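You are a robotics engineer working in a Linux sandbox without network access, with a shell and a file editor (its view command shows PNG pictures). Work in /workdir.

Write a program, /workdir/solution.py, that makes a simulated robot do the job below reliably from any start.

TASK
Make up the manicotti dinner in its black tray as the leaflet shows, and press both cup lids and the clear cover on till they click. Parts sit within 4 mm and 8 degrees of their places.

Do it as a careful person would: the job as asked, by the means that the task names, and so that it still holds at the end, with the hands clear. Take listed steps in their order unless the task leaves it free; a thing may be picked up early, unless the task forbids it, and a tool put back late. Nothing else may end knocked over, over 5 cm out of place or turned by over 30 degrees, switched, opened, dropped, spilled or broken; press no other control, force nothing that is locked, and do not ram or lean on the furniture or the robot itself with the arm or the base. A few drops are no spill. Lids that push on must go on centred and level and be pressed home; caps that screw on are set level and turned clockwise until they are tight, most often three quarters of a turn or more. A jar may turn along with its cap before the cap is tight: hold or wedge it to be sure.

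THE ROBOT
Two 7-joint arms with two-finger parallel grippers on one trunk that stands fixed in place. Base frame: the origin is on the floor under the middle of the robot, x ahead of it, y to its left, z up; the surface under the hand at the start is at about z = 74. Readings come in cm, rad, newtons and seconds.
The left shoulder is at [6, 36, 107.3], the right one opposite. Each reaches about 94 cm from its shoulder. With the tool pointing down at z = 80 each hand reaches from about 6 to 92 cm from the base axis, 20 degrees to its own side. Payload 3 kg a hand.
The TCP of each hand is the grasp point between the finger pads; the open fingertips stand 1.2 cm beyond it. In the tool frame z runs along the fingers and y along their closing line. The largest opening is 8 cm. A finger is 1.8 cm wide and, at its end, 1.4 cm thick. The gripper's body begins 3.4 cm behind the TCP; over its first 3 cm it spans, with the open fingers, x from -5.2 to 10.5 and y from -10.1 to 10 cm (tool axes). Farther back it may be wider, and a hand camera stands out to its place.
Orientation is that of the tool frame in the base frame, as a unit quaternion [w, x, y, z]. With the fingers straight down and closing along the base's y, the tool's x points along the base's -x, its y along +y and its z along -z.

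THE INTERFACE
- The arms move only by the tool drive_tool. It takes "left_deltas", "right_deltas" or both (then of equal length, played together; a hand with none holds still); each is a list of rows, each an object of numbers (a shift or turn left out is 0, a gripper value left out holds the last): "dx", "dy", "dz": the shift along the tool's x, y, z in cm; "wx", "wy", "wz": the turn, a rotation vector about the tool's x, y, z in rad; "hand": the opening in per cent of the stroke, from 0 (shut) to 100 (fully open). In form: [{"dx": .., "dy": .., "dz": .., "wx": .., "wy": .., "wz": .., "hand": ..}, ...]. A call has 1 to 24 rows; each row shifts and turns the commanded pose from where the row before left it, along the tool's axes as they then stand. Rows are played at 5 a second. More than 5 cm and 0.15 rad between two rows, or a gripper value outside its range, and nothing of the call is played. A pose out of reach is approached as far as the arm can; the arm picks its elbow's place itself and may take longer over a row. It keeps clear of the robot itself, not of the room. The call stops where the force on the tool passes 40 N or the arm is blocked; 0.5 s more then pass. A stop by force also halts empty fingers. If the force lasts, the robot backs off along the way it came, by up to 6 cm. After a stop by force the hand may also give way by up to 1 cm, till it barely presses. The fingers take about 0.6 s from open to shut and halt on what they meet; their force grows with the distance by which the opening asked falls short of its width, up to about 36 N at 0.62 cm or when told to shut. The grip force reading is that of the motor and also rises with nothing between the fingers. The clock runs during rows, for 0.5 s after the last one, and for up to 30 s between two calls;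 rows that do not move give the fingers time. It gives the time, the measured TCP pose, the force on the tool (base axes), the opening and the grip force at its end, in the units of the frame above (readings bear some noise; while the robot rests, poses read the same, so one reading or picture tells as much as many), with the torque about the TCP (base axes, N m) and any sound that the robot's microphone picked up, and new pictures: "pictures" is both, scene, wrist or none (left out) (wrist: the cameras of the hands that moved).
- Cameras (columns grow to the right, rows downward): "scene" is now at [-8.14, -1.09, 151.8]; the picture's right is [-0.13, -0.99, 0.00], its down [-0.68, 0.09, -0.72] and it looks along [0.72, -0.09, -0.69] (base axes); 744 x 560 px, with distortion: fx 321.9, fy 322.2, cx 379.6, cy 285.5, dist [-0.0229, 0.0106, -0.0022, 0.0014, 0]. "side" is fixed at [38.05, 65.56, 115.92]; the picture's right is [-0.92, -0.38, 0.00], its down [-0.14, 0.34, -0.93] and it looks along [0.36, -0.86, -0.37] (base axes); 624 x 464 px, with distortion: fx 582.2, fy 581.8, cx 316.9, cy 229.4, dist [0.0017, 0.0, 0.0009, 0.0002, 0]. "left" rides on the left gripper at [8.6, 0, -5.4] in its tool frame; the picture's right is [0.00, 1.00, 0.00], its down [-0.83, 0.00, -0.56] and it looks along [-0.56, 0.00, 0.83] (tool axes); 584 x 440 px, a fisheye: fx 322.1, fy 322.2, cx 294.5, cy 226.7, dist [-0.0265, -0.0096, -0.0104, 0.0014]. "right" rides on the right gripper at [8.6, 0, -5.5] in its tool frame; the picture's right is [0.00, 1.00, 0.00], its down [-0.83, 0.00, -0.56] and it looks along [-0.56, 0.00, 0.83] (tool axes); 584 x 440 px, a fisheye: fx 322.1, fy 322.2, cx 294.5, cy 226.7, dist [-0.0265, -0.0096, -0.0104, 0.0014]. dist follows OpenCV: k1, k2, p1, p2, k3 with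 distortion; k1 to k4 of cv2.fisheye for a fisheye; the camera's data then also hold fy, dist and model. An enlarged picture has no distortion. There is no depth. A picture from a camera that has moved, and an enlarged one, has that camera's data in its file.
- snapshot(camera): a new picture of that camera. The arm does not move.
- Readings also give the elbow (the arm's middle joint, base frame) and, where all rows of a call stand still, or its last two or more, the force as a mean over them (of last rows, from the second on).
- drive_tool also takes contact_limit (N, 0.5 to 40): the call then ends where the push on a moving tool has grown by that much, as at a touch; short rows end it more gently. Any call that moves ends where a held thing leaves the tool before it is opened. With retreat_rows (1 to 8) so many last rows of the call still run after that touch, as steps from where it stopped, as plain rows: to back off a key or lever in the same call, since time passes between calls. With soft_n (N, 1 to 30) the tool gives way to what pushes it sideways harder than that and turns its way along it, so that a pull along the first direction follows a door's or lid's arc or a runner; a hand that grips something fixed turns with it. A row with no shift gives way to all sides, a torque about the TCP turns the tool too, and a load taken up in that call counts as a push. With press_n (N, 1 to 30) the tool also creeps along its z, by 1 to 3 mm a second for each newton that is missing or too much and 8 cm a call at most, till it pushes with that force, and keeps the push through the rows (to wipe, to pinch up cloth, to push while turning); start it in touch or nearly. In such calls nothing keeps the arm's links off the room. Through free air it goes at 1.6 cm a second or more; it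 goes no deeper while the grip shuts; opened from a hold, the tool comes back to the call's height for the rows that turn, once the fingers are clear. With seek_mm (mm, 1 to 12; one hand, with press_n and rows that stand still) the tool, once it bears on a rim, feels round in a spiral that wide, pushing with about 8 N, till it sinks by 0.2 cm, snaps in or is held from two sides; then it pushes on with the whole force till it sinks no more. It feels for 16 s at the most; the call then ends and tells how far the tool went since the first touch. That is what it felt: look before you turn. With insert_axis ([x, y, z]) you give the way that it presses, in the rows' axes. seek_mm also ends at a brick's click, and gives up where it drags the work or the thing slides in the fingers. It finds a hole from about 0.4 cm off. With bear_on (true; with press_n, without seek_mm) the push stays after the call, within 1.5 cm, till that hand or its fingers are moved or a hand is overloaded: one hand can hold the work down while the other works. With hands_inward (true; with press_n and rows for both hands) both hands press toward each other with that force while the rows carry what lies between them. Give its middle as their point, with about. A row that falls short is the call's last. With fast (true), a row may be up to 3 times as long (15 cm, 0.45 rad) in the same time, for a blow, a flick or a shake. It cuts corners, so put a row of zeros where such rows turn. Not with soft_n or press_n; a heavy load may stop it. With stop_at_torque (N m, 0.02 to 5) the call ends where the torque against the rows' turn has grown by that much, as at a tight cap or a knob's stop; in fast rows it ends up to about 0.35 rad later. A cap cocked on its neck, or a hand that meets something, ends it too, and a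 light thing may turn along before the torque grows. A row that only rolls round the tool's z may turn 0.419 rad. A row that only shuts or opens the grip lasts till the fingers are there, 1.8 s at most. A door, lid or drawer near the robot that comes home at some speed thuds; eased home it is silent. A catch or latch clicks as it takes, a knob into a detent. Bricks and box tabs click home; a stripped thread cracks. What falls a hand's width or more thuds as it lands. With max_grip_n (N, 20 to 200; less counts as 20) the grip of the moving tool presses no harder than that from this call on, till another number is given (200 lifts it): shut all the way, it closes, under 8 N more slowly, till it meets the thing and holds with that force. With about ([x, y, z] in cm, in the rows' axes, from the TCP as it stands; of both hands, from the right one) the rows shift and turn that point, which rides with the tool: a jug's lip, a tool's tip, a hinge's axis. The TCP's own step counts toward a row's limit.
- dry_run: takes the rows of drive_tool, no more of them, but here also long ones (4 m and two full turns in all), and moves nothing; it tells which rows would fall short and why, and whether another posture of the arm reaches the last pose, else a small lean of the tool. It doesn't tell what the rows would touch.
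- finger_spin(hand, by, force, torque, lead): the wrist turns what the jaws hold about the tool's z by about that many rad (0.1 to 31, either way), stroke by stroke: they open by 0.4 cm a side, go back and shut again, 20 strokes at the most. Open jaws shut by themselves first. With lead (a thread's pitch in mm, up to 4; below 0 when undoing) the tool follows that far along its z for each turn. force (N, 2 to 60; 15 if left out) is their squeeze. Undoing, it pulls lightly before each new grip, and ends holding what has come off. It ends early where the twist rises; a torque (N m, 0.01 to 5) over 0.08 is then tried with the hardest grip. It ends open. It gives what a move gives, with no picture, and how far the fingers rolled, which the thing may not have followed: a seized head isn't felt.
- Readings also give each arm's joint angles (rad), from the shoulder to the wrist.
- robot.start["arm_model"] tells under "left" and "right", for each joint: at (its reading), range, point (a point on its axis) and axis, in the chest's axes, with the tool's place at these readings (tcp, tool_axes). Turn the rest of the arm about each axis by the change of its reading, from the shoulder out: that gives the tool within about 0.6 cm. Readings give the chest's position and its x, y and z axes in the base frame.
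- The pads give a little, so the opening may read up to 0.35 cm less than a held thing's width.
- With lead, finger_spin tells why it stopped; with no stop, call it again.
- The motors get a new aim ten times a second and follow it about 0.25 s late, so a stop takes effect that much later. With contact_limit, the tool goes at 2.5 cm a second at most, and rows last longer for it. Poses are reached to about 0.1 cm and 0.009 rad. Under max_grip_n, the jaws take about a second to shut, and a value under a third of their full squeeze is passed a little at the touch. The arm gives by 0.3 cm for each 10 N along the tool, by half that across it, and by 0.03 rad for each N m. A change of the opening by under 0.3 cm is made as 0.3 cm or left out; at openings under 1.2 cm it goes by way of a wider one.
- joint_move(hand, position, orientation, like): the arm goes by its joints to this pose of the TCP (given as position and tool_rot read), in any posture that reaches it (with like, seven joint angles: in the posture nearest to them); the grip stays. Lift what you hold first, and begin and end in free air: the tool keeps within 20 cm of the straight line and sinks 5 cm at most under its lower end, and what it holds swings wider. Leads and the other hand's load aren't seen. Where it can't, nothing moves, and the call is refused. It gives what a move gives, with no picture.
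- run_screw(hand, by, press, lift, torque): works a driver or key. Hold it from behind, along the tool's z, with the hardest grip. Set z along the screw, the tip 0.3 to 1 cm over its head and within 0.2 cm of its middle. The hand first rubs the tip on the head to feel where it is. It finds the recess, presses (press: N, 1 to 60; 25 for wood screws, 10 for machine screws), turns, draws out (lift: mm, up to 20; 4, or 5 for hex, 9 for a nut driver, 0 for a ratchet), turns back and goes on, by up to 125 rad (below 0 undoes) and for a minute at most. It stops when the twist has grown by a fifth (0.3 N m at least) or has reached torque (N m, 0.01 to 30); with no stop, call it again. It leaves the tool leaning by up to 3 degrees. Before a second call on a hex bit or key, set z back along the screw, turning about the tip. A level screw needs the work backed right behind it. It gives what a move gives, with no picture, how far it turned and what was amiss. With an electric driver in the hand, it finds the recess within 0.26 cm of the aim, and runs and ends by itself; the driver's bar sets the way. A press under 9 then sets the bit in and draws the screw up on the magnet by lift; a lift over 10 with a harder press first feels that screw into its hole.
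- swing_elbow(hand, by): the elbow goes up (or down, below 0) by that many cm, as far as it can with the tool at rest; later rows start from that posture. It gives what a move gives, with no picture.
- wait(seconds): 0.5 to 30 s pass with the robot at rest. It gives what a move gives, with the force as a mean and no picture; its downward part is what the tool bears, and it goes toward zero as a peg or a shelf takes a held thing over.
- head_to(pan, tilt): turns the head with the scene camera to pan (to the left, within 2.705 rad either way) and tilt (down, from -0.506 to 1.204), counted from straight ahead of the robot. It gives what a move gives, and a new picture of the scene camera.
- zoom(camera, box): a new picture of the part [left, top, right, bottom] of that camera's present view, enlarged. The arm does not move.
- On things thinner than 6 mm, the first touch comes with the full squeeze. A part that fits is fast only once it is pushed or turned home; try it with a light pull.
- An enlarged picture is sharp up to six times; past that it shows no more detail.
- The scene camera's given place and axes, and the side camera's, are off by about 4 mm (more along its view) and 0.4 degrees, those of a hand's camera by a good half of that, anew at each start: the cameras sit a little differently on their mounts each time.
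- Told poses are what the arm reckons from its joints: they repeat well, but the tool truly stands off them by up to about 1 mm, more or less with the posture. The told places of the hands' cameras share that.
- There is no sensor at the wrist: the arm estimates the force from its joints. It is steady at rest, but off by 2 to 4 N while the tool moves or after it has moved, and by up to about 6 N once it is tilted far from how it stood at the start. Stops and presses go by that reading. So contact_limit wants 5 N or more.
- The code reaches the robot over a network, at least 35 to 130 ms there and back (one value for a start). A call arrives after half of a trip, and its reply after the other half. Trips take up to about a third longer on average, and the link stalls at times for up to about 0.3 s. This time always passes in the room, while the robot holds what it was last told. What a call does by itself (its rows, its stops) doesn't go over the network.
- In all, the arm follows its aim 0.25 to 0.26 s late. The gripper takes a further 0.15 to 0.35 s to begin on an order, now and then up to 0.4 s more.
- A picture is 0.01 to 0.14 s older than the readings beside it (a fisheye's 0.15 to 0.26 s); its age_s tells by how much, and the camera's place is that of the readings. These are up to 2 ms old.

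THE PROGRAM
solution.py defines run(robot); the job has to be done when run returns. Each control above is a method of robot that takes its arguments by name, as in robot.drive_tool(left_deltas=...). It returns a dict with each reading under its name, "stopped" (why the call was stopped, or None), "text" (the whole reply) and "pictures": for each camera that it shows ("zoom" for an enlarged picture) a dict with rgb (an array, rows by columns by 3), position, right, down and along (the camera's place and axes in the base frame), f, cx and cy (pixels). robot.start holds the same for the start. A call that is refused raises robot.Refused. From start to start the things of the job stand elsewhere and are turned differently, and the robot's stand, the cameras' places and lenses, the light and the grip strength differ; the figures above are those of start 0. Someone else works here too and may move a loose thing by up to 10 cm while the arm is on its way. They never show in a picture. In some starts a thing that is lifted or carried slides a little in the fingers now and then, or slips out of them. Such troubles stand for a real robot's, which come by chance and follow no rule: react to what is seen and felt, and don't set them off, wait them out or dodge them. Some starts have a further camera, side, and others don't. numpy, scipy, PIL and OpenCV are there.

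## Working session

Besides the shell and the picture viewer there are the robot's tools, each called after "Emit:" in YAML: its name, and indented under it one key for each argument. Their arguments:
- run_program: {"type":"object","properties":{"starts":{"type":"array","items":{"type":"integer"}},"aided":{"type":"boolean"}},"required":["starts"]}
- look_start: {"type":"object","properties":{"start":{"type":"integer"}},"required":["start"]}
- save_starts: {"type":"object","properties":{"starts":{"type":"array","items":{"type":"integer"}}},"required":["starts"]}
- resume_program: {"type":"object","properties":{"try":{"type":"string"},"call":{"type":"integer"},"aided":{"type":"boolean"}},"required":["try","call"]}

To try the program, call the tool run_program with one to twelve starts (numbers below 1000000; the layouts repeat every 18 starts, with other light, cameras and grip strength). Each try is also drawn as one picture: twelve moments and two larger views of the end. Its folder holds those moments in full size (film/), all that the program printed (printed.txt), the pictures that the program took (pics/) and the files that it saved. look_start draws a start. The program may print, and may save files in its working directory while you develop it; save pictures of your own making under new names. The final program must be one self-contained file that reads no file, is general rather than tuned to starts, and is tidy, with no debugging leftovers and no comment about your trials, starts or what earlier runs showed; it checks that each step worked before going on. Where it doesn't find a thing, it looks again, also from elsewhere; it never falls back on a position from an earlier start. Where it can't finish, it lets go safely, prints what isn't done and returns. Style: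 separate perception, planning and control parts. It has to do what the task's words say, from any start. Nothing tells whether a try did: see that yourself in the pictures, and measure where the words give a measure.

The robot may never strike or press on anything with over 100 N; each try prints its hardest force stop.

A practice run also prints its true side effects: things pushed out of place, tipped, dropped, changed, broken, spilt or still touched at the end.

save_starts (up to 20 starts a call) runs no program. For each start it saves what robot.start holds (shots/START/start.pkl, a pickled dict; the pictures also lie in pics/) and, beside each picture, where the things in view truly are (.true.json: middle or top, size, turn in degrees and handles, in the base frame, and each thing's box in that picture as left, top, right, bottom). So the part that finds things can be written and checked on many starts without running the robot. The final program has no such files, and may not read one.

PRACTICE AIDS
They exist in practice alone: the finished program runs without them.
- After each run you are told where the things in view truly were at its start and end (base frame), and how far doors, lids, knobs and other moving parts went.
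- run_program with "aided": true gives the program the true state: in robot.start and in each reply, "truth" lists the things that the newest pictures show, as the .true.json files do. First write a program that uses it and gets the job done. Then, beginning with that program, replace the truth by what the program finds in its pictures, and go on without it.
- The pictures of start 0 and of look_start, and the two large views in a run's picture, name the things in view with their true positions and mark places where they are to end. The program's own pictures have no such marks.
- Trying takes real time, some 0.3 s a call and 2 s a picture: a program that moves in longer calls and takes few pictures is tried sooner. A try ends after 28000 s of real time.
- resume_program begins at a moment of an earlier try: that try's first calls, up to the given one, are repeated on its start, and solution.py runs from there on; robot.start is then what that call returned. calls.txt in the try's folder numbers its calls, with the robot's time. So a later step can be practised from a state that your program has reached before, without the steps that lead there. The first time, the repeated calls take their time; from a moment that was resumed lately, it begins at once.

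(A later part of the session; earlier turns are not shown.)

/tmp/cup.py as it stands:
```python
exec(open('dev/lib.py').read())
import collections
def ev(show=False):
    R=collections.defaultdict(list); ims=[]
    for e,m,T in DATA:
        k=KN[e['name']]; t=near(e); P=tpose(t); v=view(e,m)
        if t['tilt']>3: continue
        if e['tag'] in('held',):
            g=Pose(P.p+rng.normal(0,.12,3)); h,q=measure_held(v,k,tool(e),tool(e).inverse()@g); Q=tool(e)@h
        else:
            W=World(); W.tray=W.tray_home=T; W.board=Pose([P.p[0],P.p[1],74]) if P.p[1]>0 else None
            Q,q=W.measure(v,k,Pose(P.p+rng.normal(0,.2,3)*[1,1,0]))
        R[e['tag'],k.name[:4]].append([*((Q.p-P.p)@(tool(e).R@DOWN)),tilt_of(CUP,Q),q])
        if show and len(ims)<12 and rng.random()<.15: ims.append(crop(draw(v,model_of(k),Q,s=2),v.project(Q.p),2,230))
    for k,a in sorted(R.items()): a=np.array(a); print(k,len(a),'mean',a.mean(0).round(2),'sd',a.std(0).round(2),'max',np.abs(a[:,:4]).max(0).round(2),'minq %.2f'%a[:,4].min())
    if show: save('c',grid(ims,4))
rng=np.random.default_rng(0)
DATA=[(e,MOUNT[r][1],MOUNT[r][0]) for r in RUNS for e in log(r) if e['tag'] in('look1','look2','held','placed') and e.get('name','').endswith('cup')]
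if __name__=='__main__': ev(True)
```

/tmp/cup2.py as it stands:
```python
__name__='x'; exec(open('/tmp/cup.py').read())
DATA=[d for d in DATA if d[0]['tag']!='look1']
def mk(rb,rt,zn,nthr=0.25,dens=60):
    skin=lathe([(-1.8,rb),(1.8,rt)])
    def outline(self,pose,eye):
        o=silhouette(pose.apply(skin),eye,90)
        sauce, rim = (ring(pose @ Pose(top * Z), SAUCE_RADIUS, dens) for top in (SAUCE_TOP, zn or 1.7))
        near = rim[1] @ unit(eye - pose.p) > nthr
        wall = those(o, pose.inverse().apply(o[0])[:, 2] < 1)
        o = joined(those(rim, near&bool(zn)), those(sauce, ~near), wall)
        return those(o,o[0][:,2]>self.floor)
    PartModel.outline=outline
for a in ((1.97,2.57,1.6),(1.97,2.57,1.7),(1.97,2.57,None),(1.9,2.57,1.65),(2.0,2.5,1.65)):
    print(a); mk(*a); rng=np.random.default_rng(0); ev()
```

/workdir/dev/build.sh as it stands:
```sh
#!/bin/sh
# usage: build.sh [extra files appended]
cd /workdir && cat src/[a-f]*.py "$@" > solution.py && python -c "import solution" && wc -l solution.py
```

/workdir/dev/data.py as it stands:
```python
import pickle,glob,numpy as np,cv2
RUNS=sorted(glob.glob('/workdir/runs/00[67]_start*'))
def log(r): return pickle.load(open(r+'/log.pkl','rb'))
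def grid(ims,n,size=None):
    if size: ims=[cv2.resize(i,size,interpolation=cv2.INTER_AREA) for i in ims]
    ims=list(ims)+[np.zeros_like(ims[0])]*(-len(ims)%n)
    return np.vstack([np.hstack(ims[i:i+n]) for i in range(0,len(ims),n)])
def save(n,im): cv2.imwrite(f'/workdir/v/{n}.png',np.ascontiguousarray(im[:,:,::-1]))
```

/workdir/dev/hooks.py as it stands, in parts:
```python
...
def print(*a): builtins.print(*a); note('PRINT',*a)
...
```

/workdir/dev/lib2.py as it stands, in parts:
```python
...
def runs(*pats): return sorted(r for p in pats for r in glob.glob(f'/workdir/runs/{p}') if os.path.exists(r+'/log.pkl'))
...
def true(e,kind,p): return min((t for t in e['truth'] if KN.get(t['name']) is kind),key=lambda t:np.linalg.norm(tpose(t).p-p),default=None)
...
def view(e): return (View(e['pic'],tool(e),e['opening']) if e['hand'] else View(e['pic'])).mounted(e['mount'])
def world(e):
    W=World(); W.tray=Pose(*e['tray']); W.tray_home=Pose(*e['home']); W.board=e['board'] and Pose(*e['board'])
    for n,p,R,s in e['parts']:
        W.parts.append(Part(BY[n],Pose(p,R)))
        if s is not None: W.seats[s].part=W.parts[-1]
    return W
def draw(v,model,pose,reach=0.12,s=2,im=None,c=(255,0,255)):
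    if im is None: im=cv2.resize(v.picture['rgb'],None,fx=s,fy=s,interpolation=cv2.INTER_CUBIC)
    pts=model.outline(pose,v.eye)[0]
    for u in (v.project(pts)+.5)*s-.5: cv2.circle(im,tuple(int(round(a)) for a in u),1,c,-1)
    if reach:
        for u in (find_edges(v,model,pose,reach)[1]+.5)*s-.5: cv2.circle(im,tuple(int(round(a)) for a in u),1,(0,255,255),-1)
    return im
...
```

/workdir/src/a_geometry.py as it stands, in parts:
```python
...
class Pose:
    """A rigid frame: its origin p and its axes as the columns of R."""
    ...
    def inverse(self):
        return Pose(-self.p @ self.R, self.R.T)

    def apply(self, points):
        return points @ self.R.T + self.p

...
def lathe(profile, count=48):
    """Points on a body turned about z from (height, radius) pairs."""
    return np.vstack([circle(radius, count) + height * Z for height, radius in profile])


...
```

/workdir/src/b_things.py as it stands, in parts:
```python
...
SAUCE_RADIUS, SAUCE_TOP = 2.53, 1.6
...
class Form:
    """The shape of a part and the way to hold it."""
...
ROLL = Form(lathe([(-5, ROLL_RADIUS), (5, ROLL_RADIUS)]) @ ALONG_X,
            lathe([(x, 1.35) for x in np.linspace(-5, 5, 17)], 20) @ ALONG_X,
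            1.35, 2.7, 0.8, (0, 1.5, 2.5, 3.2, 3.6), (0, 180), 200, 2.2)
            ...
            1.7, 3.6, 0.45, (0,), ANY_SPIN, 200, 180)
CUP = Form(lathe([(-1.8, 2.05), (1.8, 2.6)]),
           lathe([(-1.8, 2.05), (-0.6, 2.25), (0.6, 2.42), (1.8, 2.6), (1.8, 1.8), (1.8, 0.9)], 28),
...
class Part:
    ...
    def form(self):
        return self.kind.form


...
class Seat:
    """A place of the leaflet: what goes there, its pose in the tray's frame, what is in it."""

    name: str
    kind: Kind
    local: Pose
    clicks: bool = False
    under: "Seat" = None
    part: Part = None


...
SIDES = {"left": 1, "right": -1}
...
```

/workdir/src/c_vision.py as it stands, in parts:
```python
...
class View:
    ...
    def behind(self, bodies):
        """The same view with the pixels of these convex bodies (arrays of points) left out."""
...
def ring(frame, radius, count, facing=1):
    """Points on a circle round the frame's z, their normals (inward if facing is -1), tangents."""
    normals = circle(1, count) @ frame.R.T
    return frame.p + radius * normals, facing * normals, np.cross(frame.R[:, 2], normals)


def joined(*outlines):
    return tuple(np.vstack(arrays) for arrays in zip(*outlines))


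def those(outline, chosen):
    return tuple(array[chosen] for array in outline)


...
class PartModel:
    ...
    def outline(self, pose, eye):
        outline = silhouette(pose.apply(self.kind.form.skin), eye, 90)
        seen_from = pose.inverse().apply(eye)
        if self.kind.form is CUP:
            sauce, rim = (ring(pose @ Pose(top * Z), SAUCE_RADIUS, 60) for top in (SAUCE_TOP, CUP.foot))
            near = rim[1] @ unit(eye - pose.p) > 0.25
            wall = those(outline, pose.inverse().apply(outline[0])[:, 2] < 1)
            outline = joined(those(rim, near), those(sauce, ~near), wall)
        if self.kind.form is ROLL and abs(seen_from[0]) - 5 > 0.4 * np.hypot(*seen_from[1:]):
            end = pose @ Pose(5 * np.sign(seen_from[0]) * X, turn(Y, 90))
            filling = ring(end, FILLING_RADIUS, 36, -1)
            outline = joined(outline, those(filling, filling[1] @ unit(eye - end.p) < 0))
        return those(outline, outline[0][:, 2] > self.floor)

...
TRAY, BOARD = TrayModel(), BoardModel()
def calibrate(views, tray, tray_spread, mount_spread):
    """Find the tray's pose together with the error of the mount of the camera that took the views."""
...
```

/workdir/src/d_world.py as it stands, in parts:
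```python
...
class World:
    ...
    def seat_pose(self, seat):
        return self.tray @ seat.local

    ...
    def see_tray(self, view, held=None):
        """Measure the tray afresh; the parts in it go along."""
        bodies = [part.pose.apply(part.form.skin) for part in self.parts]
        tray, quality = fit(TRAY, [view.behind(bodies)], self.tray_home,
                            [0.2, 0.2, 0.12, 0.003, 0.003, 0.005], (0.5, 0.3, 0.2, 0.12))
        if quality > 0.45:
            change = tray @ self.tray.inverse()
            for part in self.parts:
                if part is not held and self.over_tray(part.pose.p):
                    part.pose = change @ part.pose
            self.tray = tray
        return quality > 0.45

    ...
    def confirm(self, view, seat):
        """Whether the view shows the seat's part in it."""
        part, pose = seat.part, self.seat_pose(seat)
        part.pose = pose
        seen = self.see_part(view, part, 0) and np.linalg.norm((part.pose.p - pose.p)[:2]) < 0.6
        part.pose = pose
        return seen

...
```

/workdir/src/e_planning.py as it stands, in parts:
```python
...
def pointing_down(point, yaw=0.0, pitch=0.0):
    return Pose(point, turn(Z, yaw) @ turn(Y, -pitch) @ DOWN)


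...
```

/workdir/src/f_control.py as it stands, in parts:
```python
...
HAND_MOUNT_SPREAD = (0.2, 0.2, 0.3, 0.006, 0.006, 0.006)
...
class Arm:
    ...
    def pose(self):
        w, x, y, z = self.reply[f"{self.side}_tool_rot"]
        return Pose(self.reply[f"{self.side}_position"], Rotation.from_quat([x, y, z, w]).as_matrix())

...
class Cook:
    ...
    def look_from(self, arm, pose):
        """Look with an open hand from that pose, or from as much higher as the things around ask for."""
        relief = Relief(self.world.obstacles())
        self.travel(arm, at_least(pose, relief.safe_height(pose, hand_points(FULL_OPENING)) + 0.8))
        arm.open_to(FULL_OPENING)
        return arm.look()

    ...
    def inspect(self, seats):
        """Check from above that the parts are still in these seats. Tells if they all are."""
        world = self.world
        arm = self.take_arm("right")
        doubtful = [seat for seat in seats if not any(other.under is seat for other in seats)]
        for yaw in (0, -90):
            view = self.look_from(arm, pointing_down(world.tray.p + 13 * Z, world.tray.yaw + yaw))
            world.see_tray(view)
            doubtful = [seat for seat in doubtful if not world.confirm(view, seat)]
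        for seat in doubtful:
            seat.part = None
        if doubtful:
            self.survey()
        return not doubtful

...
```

```bash
cd /workdir && sed -i 's/    under: "Seat" = None/    under: object = None  # the seat that this one lies on/' src/b_things.py && OPENBLAS_NUM_THREADS=1 timeout 550 python /tmp/cup2.py
```

```text
(1.97, 2.57, 1.6)
('held', 'mari') 21 mean [-0.06 -0.01  0.04  0.06  0.8 ] sd [0.11 0.06 0.07 0.03 0.07] max [0.35 0.12 0.17 0.14] minq 0.58
('held', 'pest') 13 mean [-0.1   0.01  0.06  0.04  0.78] sd [0.11 0.06 0.06 0.02 0.04] max [0.31 0.16 0.19 0.09] minq 0.67
('look2', 'mari') 22 mean [-0.06  0.02  0.14  1.7   0.75] sd [0.2  0.1  0.18 4.57 0.18] max [ 0.61  0.2   0.65 16.47] minq 0.03
('look2', 'pest') 14 mean [-0.01 -0.03 -0.    0.02  0.66] sd [0.11 0.13 0.03 0.01 0.17] max [0.27 0.41 0.05 0.03] minq 0.09
('placed', 'mari') 21 mean [-0.06  0.    0.09  0.09  0.82] sd [0.09 0.08 0.11 0.16 0.05] max [0.31 0.19 0.35 0.61] minq 0.67
('placed', 'pest') 13 mean [-0.04  0.    0.02  0.01  0.81] sd [0.09 0.07 0.01 0.   0.1 ] max [0.29 0.24 0.04 0.01] minq 0.60
(1.97, 2.57, 1.7)
('held', 'mari') 21 mean [-0.07 -0.01  0.06  0.12  0.86] sd [0.11 0.06 0.08 0.06 0.06] max [0.38 0.12 0.22 0.21] minq 0.70
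('held', 'pest') 13 mean [-0.11  0.01  0.09  0.18  0.85] sd [0.11 0.06 0.07 0.04 0.04] max [0.31 0.16 0.23 0.22] minq 0.81
('look2', 'mari') 22 mean [-0.05  0.01  0.11  0.21  0.82] sd [0.09 0.1  0.14 0.34 0.18] max [0.29 0.2  0.45 1.19] minq 0.04
('look2', 'pest') 14 mean [-0.09 -0.    0.03  0.06  0.76] sd [0.12 0.07 0.07 0.18 0.19] max [0.36 0.21 0.26 0.69] minq 0.10
('placed', 'mari') 21 mean [-0.11 -0.    0.11  0.42  0.8 ] sd [0.09 0.08 0.11 0.55 0.09] max [0.35 0.18 0.35 1.48] minq 0.62
('placed', 'pest') 13 mean [-0.12 -0.01  0.09  0.06  0.83] sd [0.1  0.06 0.11 0.1  0.05] max [0.33 0.18 0.29 0.38] minq 0.69
(1.97, 2.57, None)
('held', 'mari') 21 mean [-0.06 -0.01  0.02  0.19  0.94] sd [0.1  0.06 0.07 0.81 0.04] max [0.34 0.13 0.16 3.83] minq 0.85
('held', 'pest') 13 mean [-0.1   0.01  0.04  0.01  0.94] sd [0.11 0.06 0.06 0.01 0.02] max [0.31 0.16 0.17 0.03] minq 0.91
('look2', 'mari') 22 mean [-0.06 -0.    0.12  0.57  0.79] sd [0.1  0.13 0.14 0.94 0.18] max [0.3  0.37 0.45 2.8 ] minq 0.01
('look2', 'pest') 14 mean [-0.08 -0.05  0.05  0.27  0.77] sd [0.12 0.19 0.09 0.66 0.18] max [0.34 0.71 0.28 1.96] minq 0.13
('placed', 'mari') 21 mean [0.03 0.01 0.03 0.04 0.76] sd [0.13 0.08 0.06 0.14 0.08] max [0.29 0.19 0.21 0.58] minq 0.60
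('placed', 'pest') 13 mean [ 0.01 -0.    0.01  0.    0.78] sd [0.1  0.06 0.01 0.   0.07] max [0.27 0.19 0.03 0.  ] minq 0.61
(1.9, 2.57, 1.65)
('held', 'mari') 21 mean [-0.16 -0.    0.09  0.06  0.73] sd [0.12 0.06 0.07 0.03 0.06] max [0.46 0.11 0.23 0.14] minq 0.55
('held', 'pest') 13 mean [-0.22  0.01  0.12  0.04  0.75] sd [0.1  0.06 0.06 0.02 0.03] max [0.42 0.16 0.24 0.09] minq 0.70
('look2', 'mari') 22 mean [-0.13  0.    0.18  1.73  0.67] sd [0.19 0.12 0.2  3.95 0.17] max [ 0.68  0.33  0.71 15.35] minq 0.05
('look2', 'pest') 14 mean [-0.04  0.02  0.    0.01  0.6 ] sd [0.12 0.09 0.03 0.   0.12] max [0.32 0.21 0.05 0.02] minq 0.16
('placed', 'mari') 21 mean [-0.09  0.    0.12  0.46  0.79] sd [0.1  0.07 0.12 0.59 0.09] max [0.31 0.18 0.34 2.03] minq 0.62
('placed', 'pest') 13 mean [-0.1  -0.01  0.08  0.08  0.86] sd [0.1  0.06 0.1  0.12 0.02] max [0.31 0.18 0.28 0.34] minq 0.82
(2.0, 2.5, 1.65)
('held', 'mari') 21 mean [-0.02 -0.01  0.04  0.09  0.81] sd [0.12 0.07 0.08 0.06 0.06] max [0.42 0.12 0.23 0.21] minq 0.71
('held', 'pest') 13 mean [-0.07 -0.01  0.08  0.1   0.76] sd [0.1  0.06 0.08 0.04 0.06] max [0.27 0.14 0.25 0.19] minq 0.69
('look2', 'mari') 22 mean [-0.06  0.01  0.11  1.62  0.75] sd [0.19 0.1  0.17 4.73 0.18] max [ 0.58  0.2   0.63 16.71] minq 0.04
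('look2', 'pest') 14 mean [-0.04  0.    0.    0.01  0.76] sd [0.11 0.07 0.03 0.01 0.19] max [0.29 0.21 0.05 0.02] minq 0.10
('placed', 'mari') 21 mean [-0.08 -0.    0.1   0.21  0.82] sd [0.09 0.08 0.11 0.33 0.07] max [0.32 0.18 0.35 1.07] minq 0.62
('placed', 'pest') 13 mean [-0.1  -0.    0.09  0.1   0.87] sd [0.11 0.06 0.11 0.17 0.02] max [0.31 0.18 0.29 0.5 ] minq 0.83
```

```bash
cd /workdir && python - <<'E'
s=open('src/c_vision.py').read()
old=s[s.index("            sauce, rim = (ring"):s.index("        if self.kind.form is ROLL and abs")]
new='''            wall = those(outline, pose.inverse().apply(outline[0])[:, 2] < 1)
            outline = joined(wall, ring(pose @ Pose(SAUCE_TOP * Z), SAUCE_RADIUS, 50))
'''
s=s.replace(old,new)
open('src/c_vision.py','w').write(s)
s=open('src/b_things.py').read()
s=s.replace("CUP = Form(lathe([(-1.8, 2.05), (1.8, 2.6)]),","CUP = Form(lathe([(-1.8, 2.01), (1.8, 2.57)]),")
open('src/b_things.py','w').write(s)
E
OPENBLAS_NUM_THREADS=1 timeout 500 python /tmp/cup.py; cat > /tmp/t2.py <<'E'
exec(open('dev/lib2.py').read())
for r in runs(*sys.argv[1:]):
    for e in log(r):
        if e['tag']=='inspect' or (e['tag'] in('line_up','check') and sum(p[3] is not None for p in e['parts'])in(7,8,9,10)):
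            v=view(e); W=world(e); W.see_tray(v)
            d=[true(e,s.kind,W.seat_pose(s).p)['centre'][:2]-s.local.p[:2] for s in W.seats[4:9] if s.part and true(e,s.kind,W.seat_pose(s).p)]
            print(e['tag'],W.tray.p-W.tray_home.p,'%.2f'%W.tray.yaw,'vs parts',W.tray.p[:2]-np.mean(d,0))
E
OPENBLAS_NUM_THREADS=1 python /tmp/t2.py '008*'
```

```text
('held', 'mari') 21 mean [ 0.01 -0.01 -0.    0.04  0.83] sd [0.11 0.06 0.07 0.03 0.06] max [0.28 0.11 0.13 0.12] minq 0.70
('held', 'pest') 13 mean [-0.03  0.01  0.02  0.03  0.8 ] sd [0.12 0.06 0.07 0.02 0.04] max [0.25 0.15 0.15 0.06] minq 0.73
('look1', 'mari') 22 mean [0.04 0.   0.01 0.   0.89] sd [0.13 0.1  0.01 0.   0.06] max [0.28 0.18 0.05 0.01] minq 0.77
('look1', 'pest') 14 mean [ 0.06  0.01 -0.01  0.01  0.91] sd [0.12 0.09 0.01 0.   0.06] max [0.29 0.16 0.02 0.01] minq 0.77
('look2', 'mari') 22 mean [0.01 0.02 0.09 0.15 0.82] sd [0.1  0.11 0.13 0.27 0.18] max [0.23 0.22 0.43 0.8 ] minq 0.05
('look2', 'pest') 14 mean [-0.03  0.    0.01  0.09  0.77] sd [0.11 0.07 0.06 0.28 0.17] max [0.28 0.22 0.23 1.12] minq 0.15
('placed', 'mari') 21 mean [-0.06 -0.    0.09  0.08  0.84] sd [0.1  0.08 0.12 0.14 0.05] max [0.31 0.2  0.36 0.46] minq 0.68
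('placed', 'pest') 13 mean [-0.09 -0.    0.09  0.26  0.86] sd [0.12 0.06 0.12 0.47 0.03] max [0.28 0.18 0.31 1.18] minq 0.80
line_up [-0.09 -0.03  0.03] -0.03 vs parts [-0.04 -0.05]
check [-0.08 -0.07 -0.01] -0.06 vs parts [ 0.04 -0.08]
line_up [-0.07 -0.07 -0.04] -0.06 vs parts [ 0.08 -0.07]
check [-0.05 -0.25 -0.02] -0.01 vs parts [ 0.1  -0.24]
line_up [-0.15 -0.13 -0.11] -0.07 vs parts [ 0.   -0.08]
line_up [-0.07 -0.1  -0.06] -0.06 vs parts [ 0.08 -0.05]
check [-0.07 -0.05 -0.03] 0.01 vs parts [0.11 0.  ]
line_up [-0.05 -0.01 -0.04] 0.00 vs parts [0.13 0.05]
line_up [-0.09 -0.06 -0.09] -0.05 vs parts [ 0.09 -0.01]
check [-0.04 -0.29 -0.04] 0.00 vs parts [ 0.13 -0.24]
line_up [-0.07 -0.09 -0.02] -0.01 vs parts [ 0.1  -0.06]
check [ 0.1  -0.07 -0.01] 0.04 vs parts [ 0.08 -0.02]
line_up [ 0.01 -0.15 -0.12] 0.05 vs parts [-0.02 -0.09]
check [ 0.03 -0.07 -0.03] -0.01 vs parts [-0.06 -0.02]
inspect [ 0.08 -0.1   0.01] 0.02 vs parts [-0.01 -0.05]
inspect [ 0.09  0.27 -0.02] 0.04 vs parts [-0.    0.32]
line_up [ 0.07 -0.02  0.  ] 0.02 vs parts [ 0.05 -0.04]
check [-0.02 -0.05 -0.01] -0.01 vs parts [ 0.03 -0.1 ]
line_up [-0.06 -0.1   0.02] -0.02 vs parts [ 0.05 -0.12]
line_up [-0.06 -0.05  0.01] -0.01 vs parts [ 0.04 -0.07]
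check [ 0.06 -0.24 -0.04] -0.03 vs parts [ 0.13 -0.27]
line_up [-0.03 -0.11 -0.07] -0.08 vs parts [ 0.05 -0.12]
check [ 0.1  -0.03 -0.01] 0.03 vs parts [0.1  0.02]
line_up [-0.05 -0.12 -0.1 ] 0.02 vs parts [-0.06 -0.07]
check [ 0.03 -0.08 -0.05] 0.01 vs parts [ 0.01 -0.03]
inspect [ 0.09 -0.07  0.01] 0.02 vs parts [ 0.06 -0.02]
inspect [ 0.09  0.31 -0.01] -0.00 vs parts [0.07 0.36]
```

```bash
cd /workdir && cat > /tmp/c.py <<'E'
exec(open('dev/lib2.py').read())
ims=[]
for r in runs('008*'):
    for e in log(r):
        if e['tag'] in('inspect','check'):
            v=view(e); W=world(e); W.see_tray(v); vv=v.behind([p.pose.apply(p.form.skin) for p in W.parts])
            if abs(W.tray.p[1]-W.tray_home.p[1])<0.2 or len(ims)>3: continue
            v.picture['rgb']=np.uint8(255*(v.picture['rgb']/255)**0.5)
            im=draw(vv,TRAY,W.tray,0.15,s=1.6); im[cv2.resize(vv.clear,im.shape[1::-1])<.5]//=2; ims.append(im)
save('c',grid(ims,2))
E
OPENBLAS_NUM_THREADS=1 python /tmp/c.py
```

```text
(no output)
```

View /workdir/v/c.png

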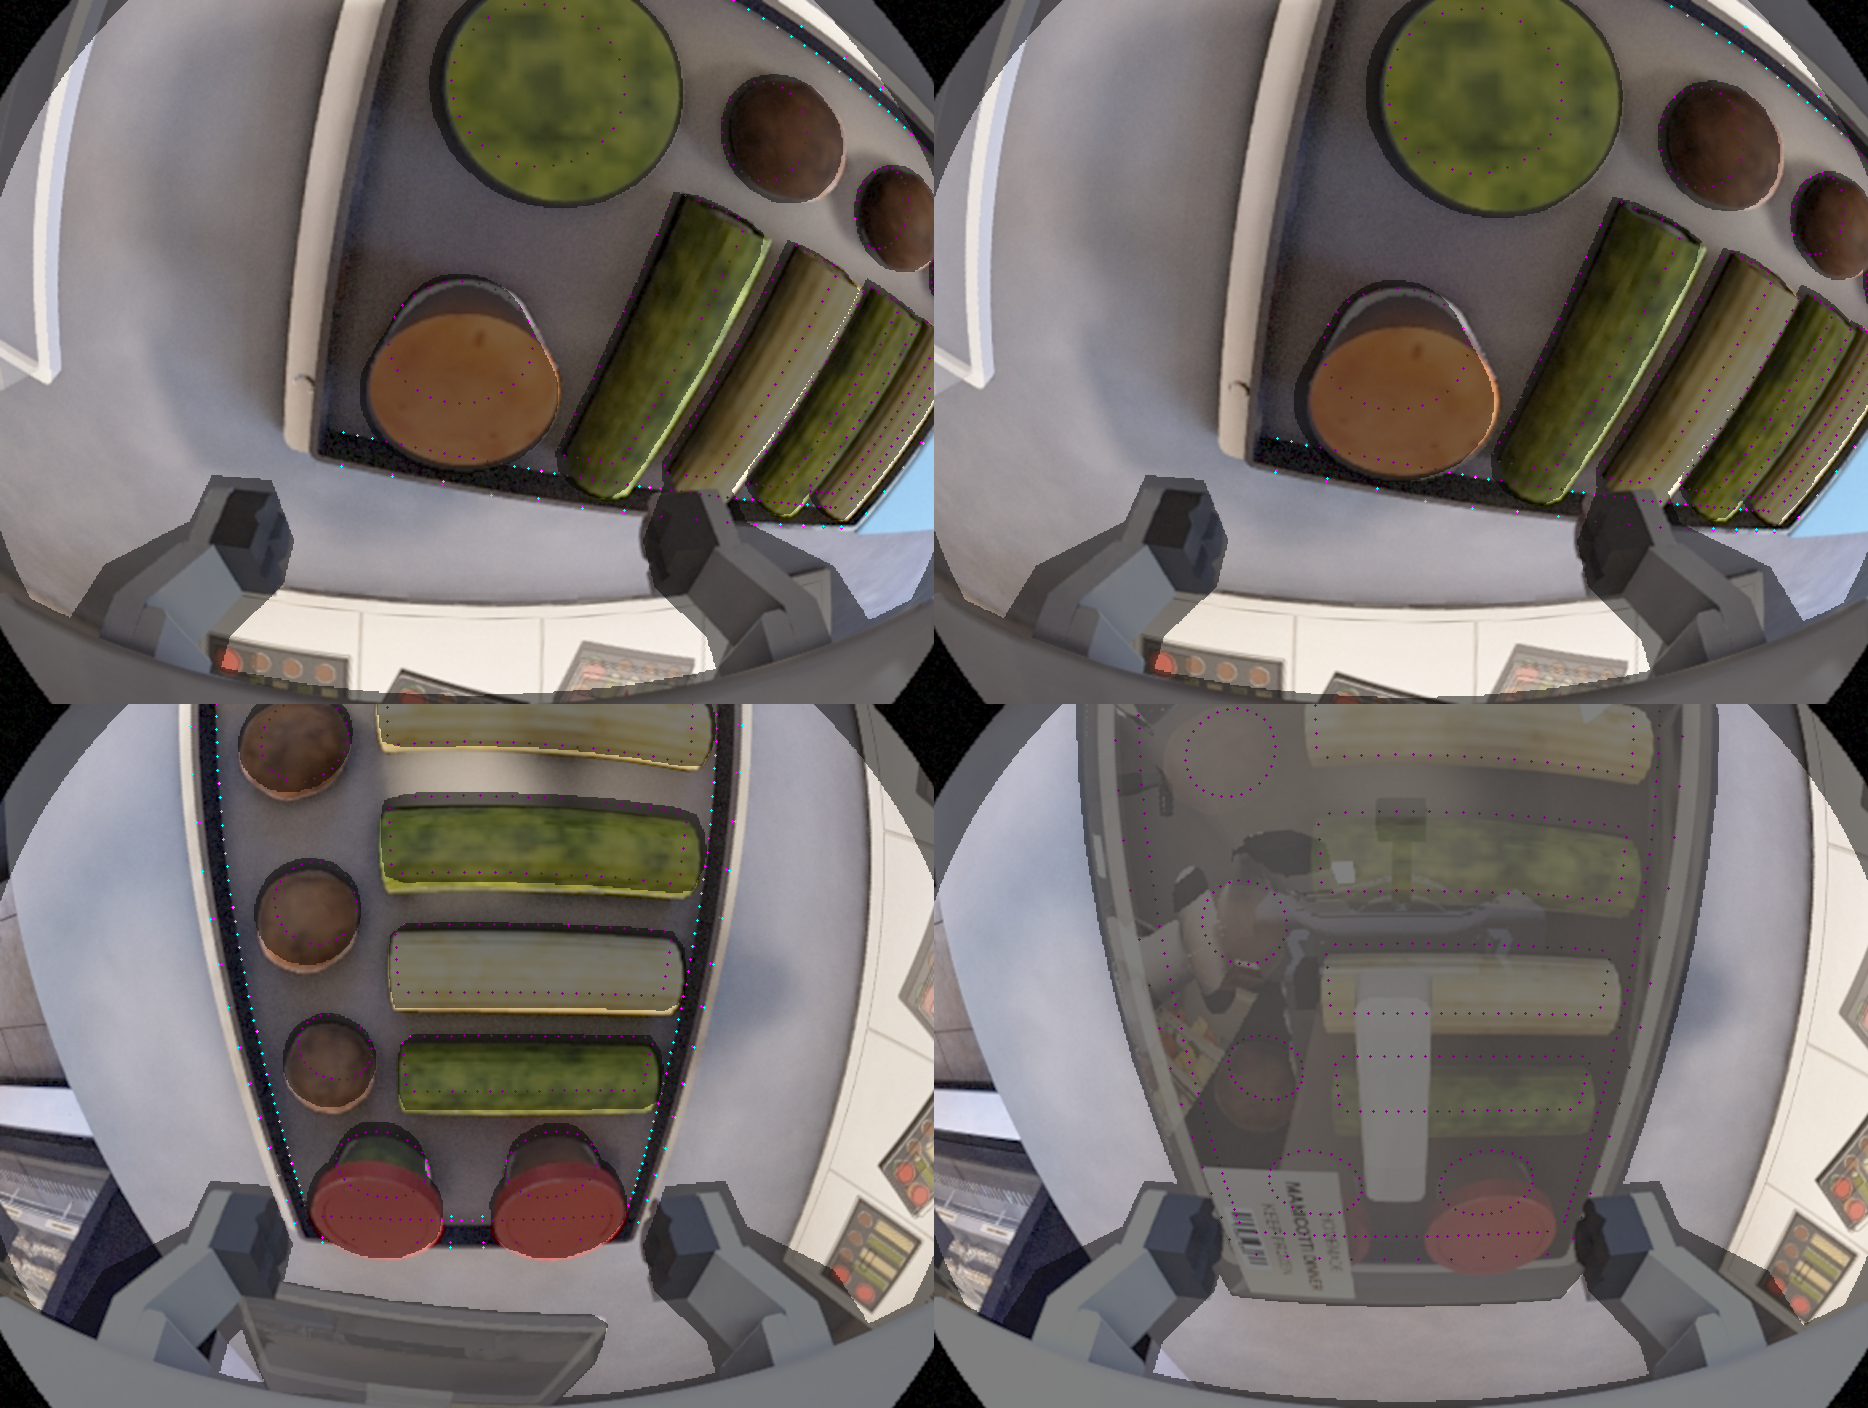

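```bash
cd /workdir && python - <<'E'
s=open('src/d_world.py').read()
s=s.replace("[0.2, 0.2, 0.12, 0.003, 0.003, 0.005], (0.5, 0.3, 0.2, 0.12))","[0.1, 0.1, 0.08, 0.003, 0.003, 0.004], (0.5, 0.3, 0.2, 0.12))")
open('src/d_world.py','w').write(s)
s=open('src/f_control.py').read()
old=s[s.index("        for yaw in (0, -90):"):s.index("        for seat in doubtful:\n")]
new='''        for yaw in (0, -60, 60):
            if doubtful:
                view = self.look_from(arm, pointing_down(world.tray.p + 13 * Z, world.tray.yaw + yaw))
                world.see_tray(view)
                doubtful = [seat for seat in doubtful if not world.confirm(view, seat)]
'''
s=s.replace(old,new)
open('src/f_control.py','w').write(s)
E
OPENBLAS_NUM_THREADS=1 python /tmp/t2.py '008*' | awk '{print}' | tail -14; cat > /tmp/cal2.py <<'E'
exec(open('dev/lib2.py').read())
for r in runs(*sys.argv[1:]):
    L=log(r)
    for h in SIDES:
        E=[e for e in L if e['tag']=='set_up' and e['hand']==h]
        T,m,q=calibrate([view(e) for e in E],Pose(*E[0]['tray']),0.6,HAND_MOUNT_SPREAD); print(r[-7:],h,T.p,'%.2f'%T.yaw,m[:3],np.degrees(m[3:]),'%.2f'%q)
E
OPENBLAS_NUM_THREADS=1 python /tmp/cal2.py '008*'; grep -h calibrate runs/008*/out.txt; dev/build.sh dev/hooks.py
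```

```text
check [ 0.02 -0.02 -0.  ] 0.00 vs parts [-0.06  0.03]
inspect [ 0.06 -0.09  0.01] 0.01 vs parts [-0.03 -0.03]
inspect [ 0.08  0.19 -0.03] 0.03 vs parts [-0.    0.25]
line_up [ 0.06 -0.02  0.01] 0.06 vs parts [ 0.03 -0.03]
check [-0.01 -0.04 -0.01] -0.02 vs parts [ 0.03 -0.09]
line_up [-0.03 -0.07 -0.01] -0.04 vs parts [ 0.08 -0.09]
line_up [-0.04 -0.03 -0.01] -0.02 vs parts [ 0.07 -0.05]
check [ 0.01 -0.   -0.  ] -0.01 vs parts [ 0.09 -0.03]
line_up [-0.03 -0.11 -0.07] -0.08 vs parts [ 0.05 -0.12]
check [ 0.09 -0.01 -0.01] 0.04 vs parts [0.09 0.04]
line_up [-0.05 -0.12 -0.1 ] 0.02 vs parts [-0.06 -0.07]
check [ 0.03 -0.02  0.  ] 0.03 vs parts [0.   0.03]
inspect [ 0.06 -0.06  0.01] 0.01 vs parts [ 0.04 -0.01]
inspect [ 0.09 -0.01 -0.  ] -0.00 vs parts [0.06 0.04]
start14 left [ 77.58 -14.01  74.  ] -0.10 [ 0.19 -0.17  0.11] [-0.14  0.01  0.17] 0.98
start14 right [ 77.66 -14.    74.  ] -0.02 [ 0.04  0.19 -0.11] [-0.29 -0.18 -0.1 ] 0.95
start15 left [ 77.62 -13.98  74.  ] 0.24 [ 0.1  -0.19  0.07] [ 0.4  -0.02  0.03] 0.97
start15 right [ 77.68 -14.    74.  ] 0.00 [-0.03  0.23  0.23] [ 0.3  -0.04 -0.04] 0.96
[15 21s] calibrate [ 77.58 -14.01  74.  ] -0.10 [ 0.18 -0.18  0.09] [-0.12  0.01  0.17] q0.97
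[25 38s] calibrate [ 77.65 -14.    74.  ] -0.01 [ 0.06  0.19 -0.12] [-0.26 -0.13 -0.05] q0.94
[25 38s] calibrate [ 77.65 -14.    74.  ] -0.01 [ 0.21  0.25 -0.69] [ 0.2  -0.11 -0.04] q1.00
[15 23s] calibrate [ 77.62 -13.98  74.  ] 0.25 [ 0.11 -0.21  0.06] [0.44 0.01 0.05] q0.96
[25 42s] calibrate [ 77.68 -14.    74.  ] 0.02 [-0.01  0.24  0.22] [0.3  0.02 0.01] q0.94
[25 42s] calibrate [ 77.68 -14.    74.  ] 0.02 [0.31 0.43 0.15] [ 0.23  0.39 -0.03] q0.99
1565 solution.py
```

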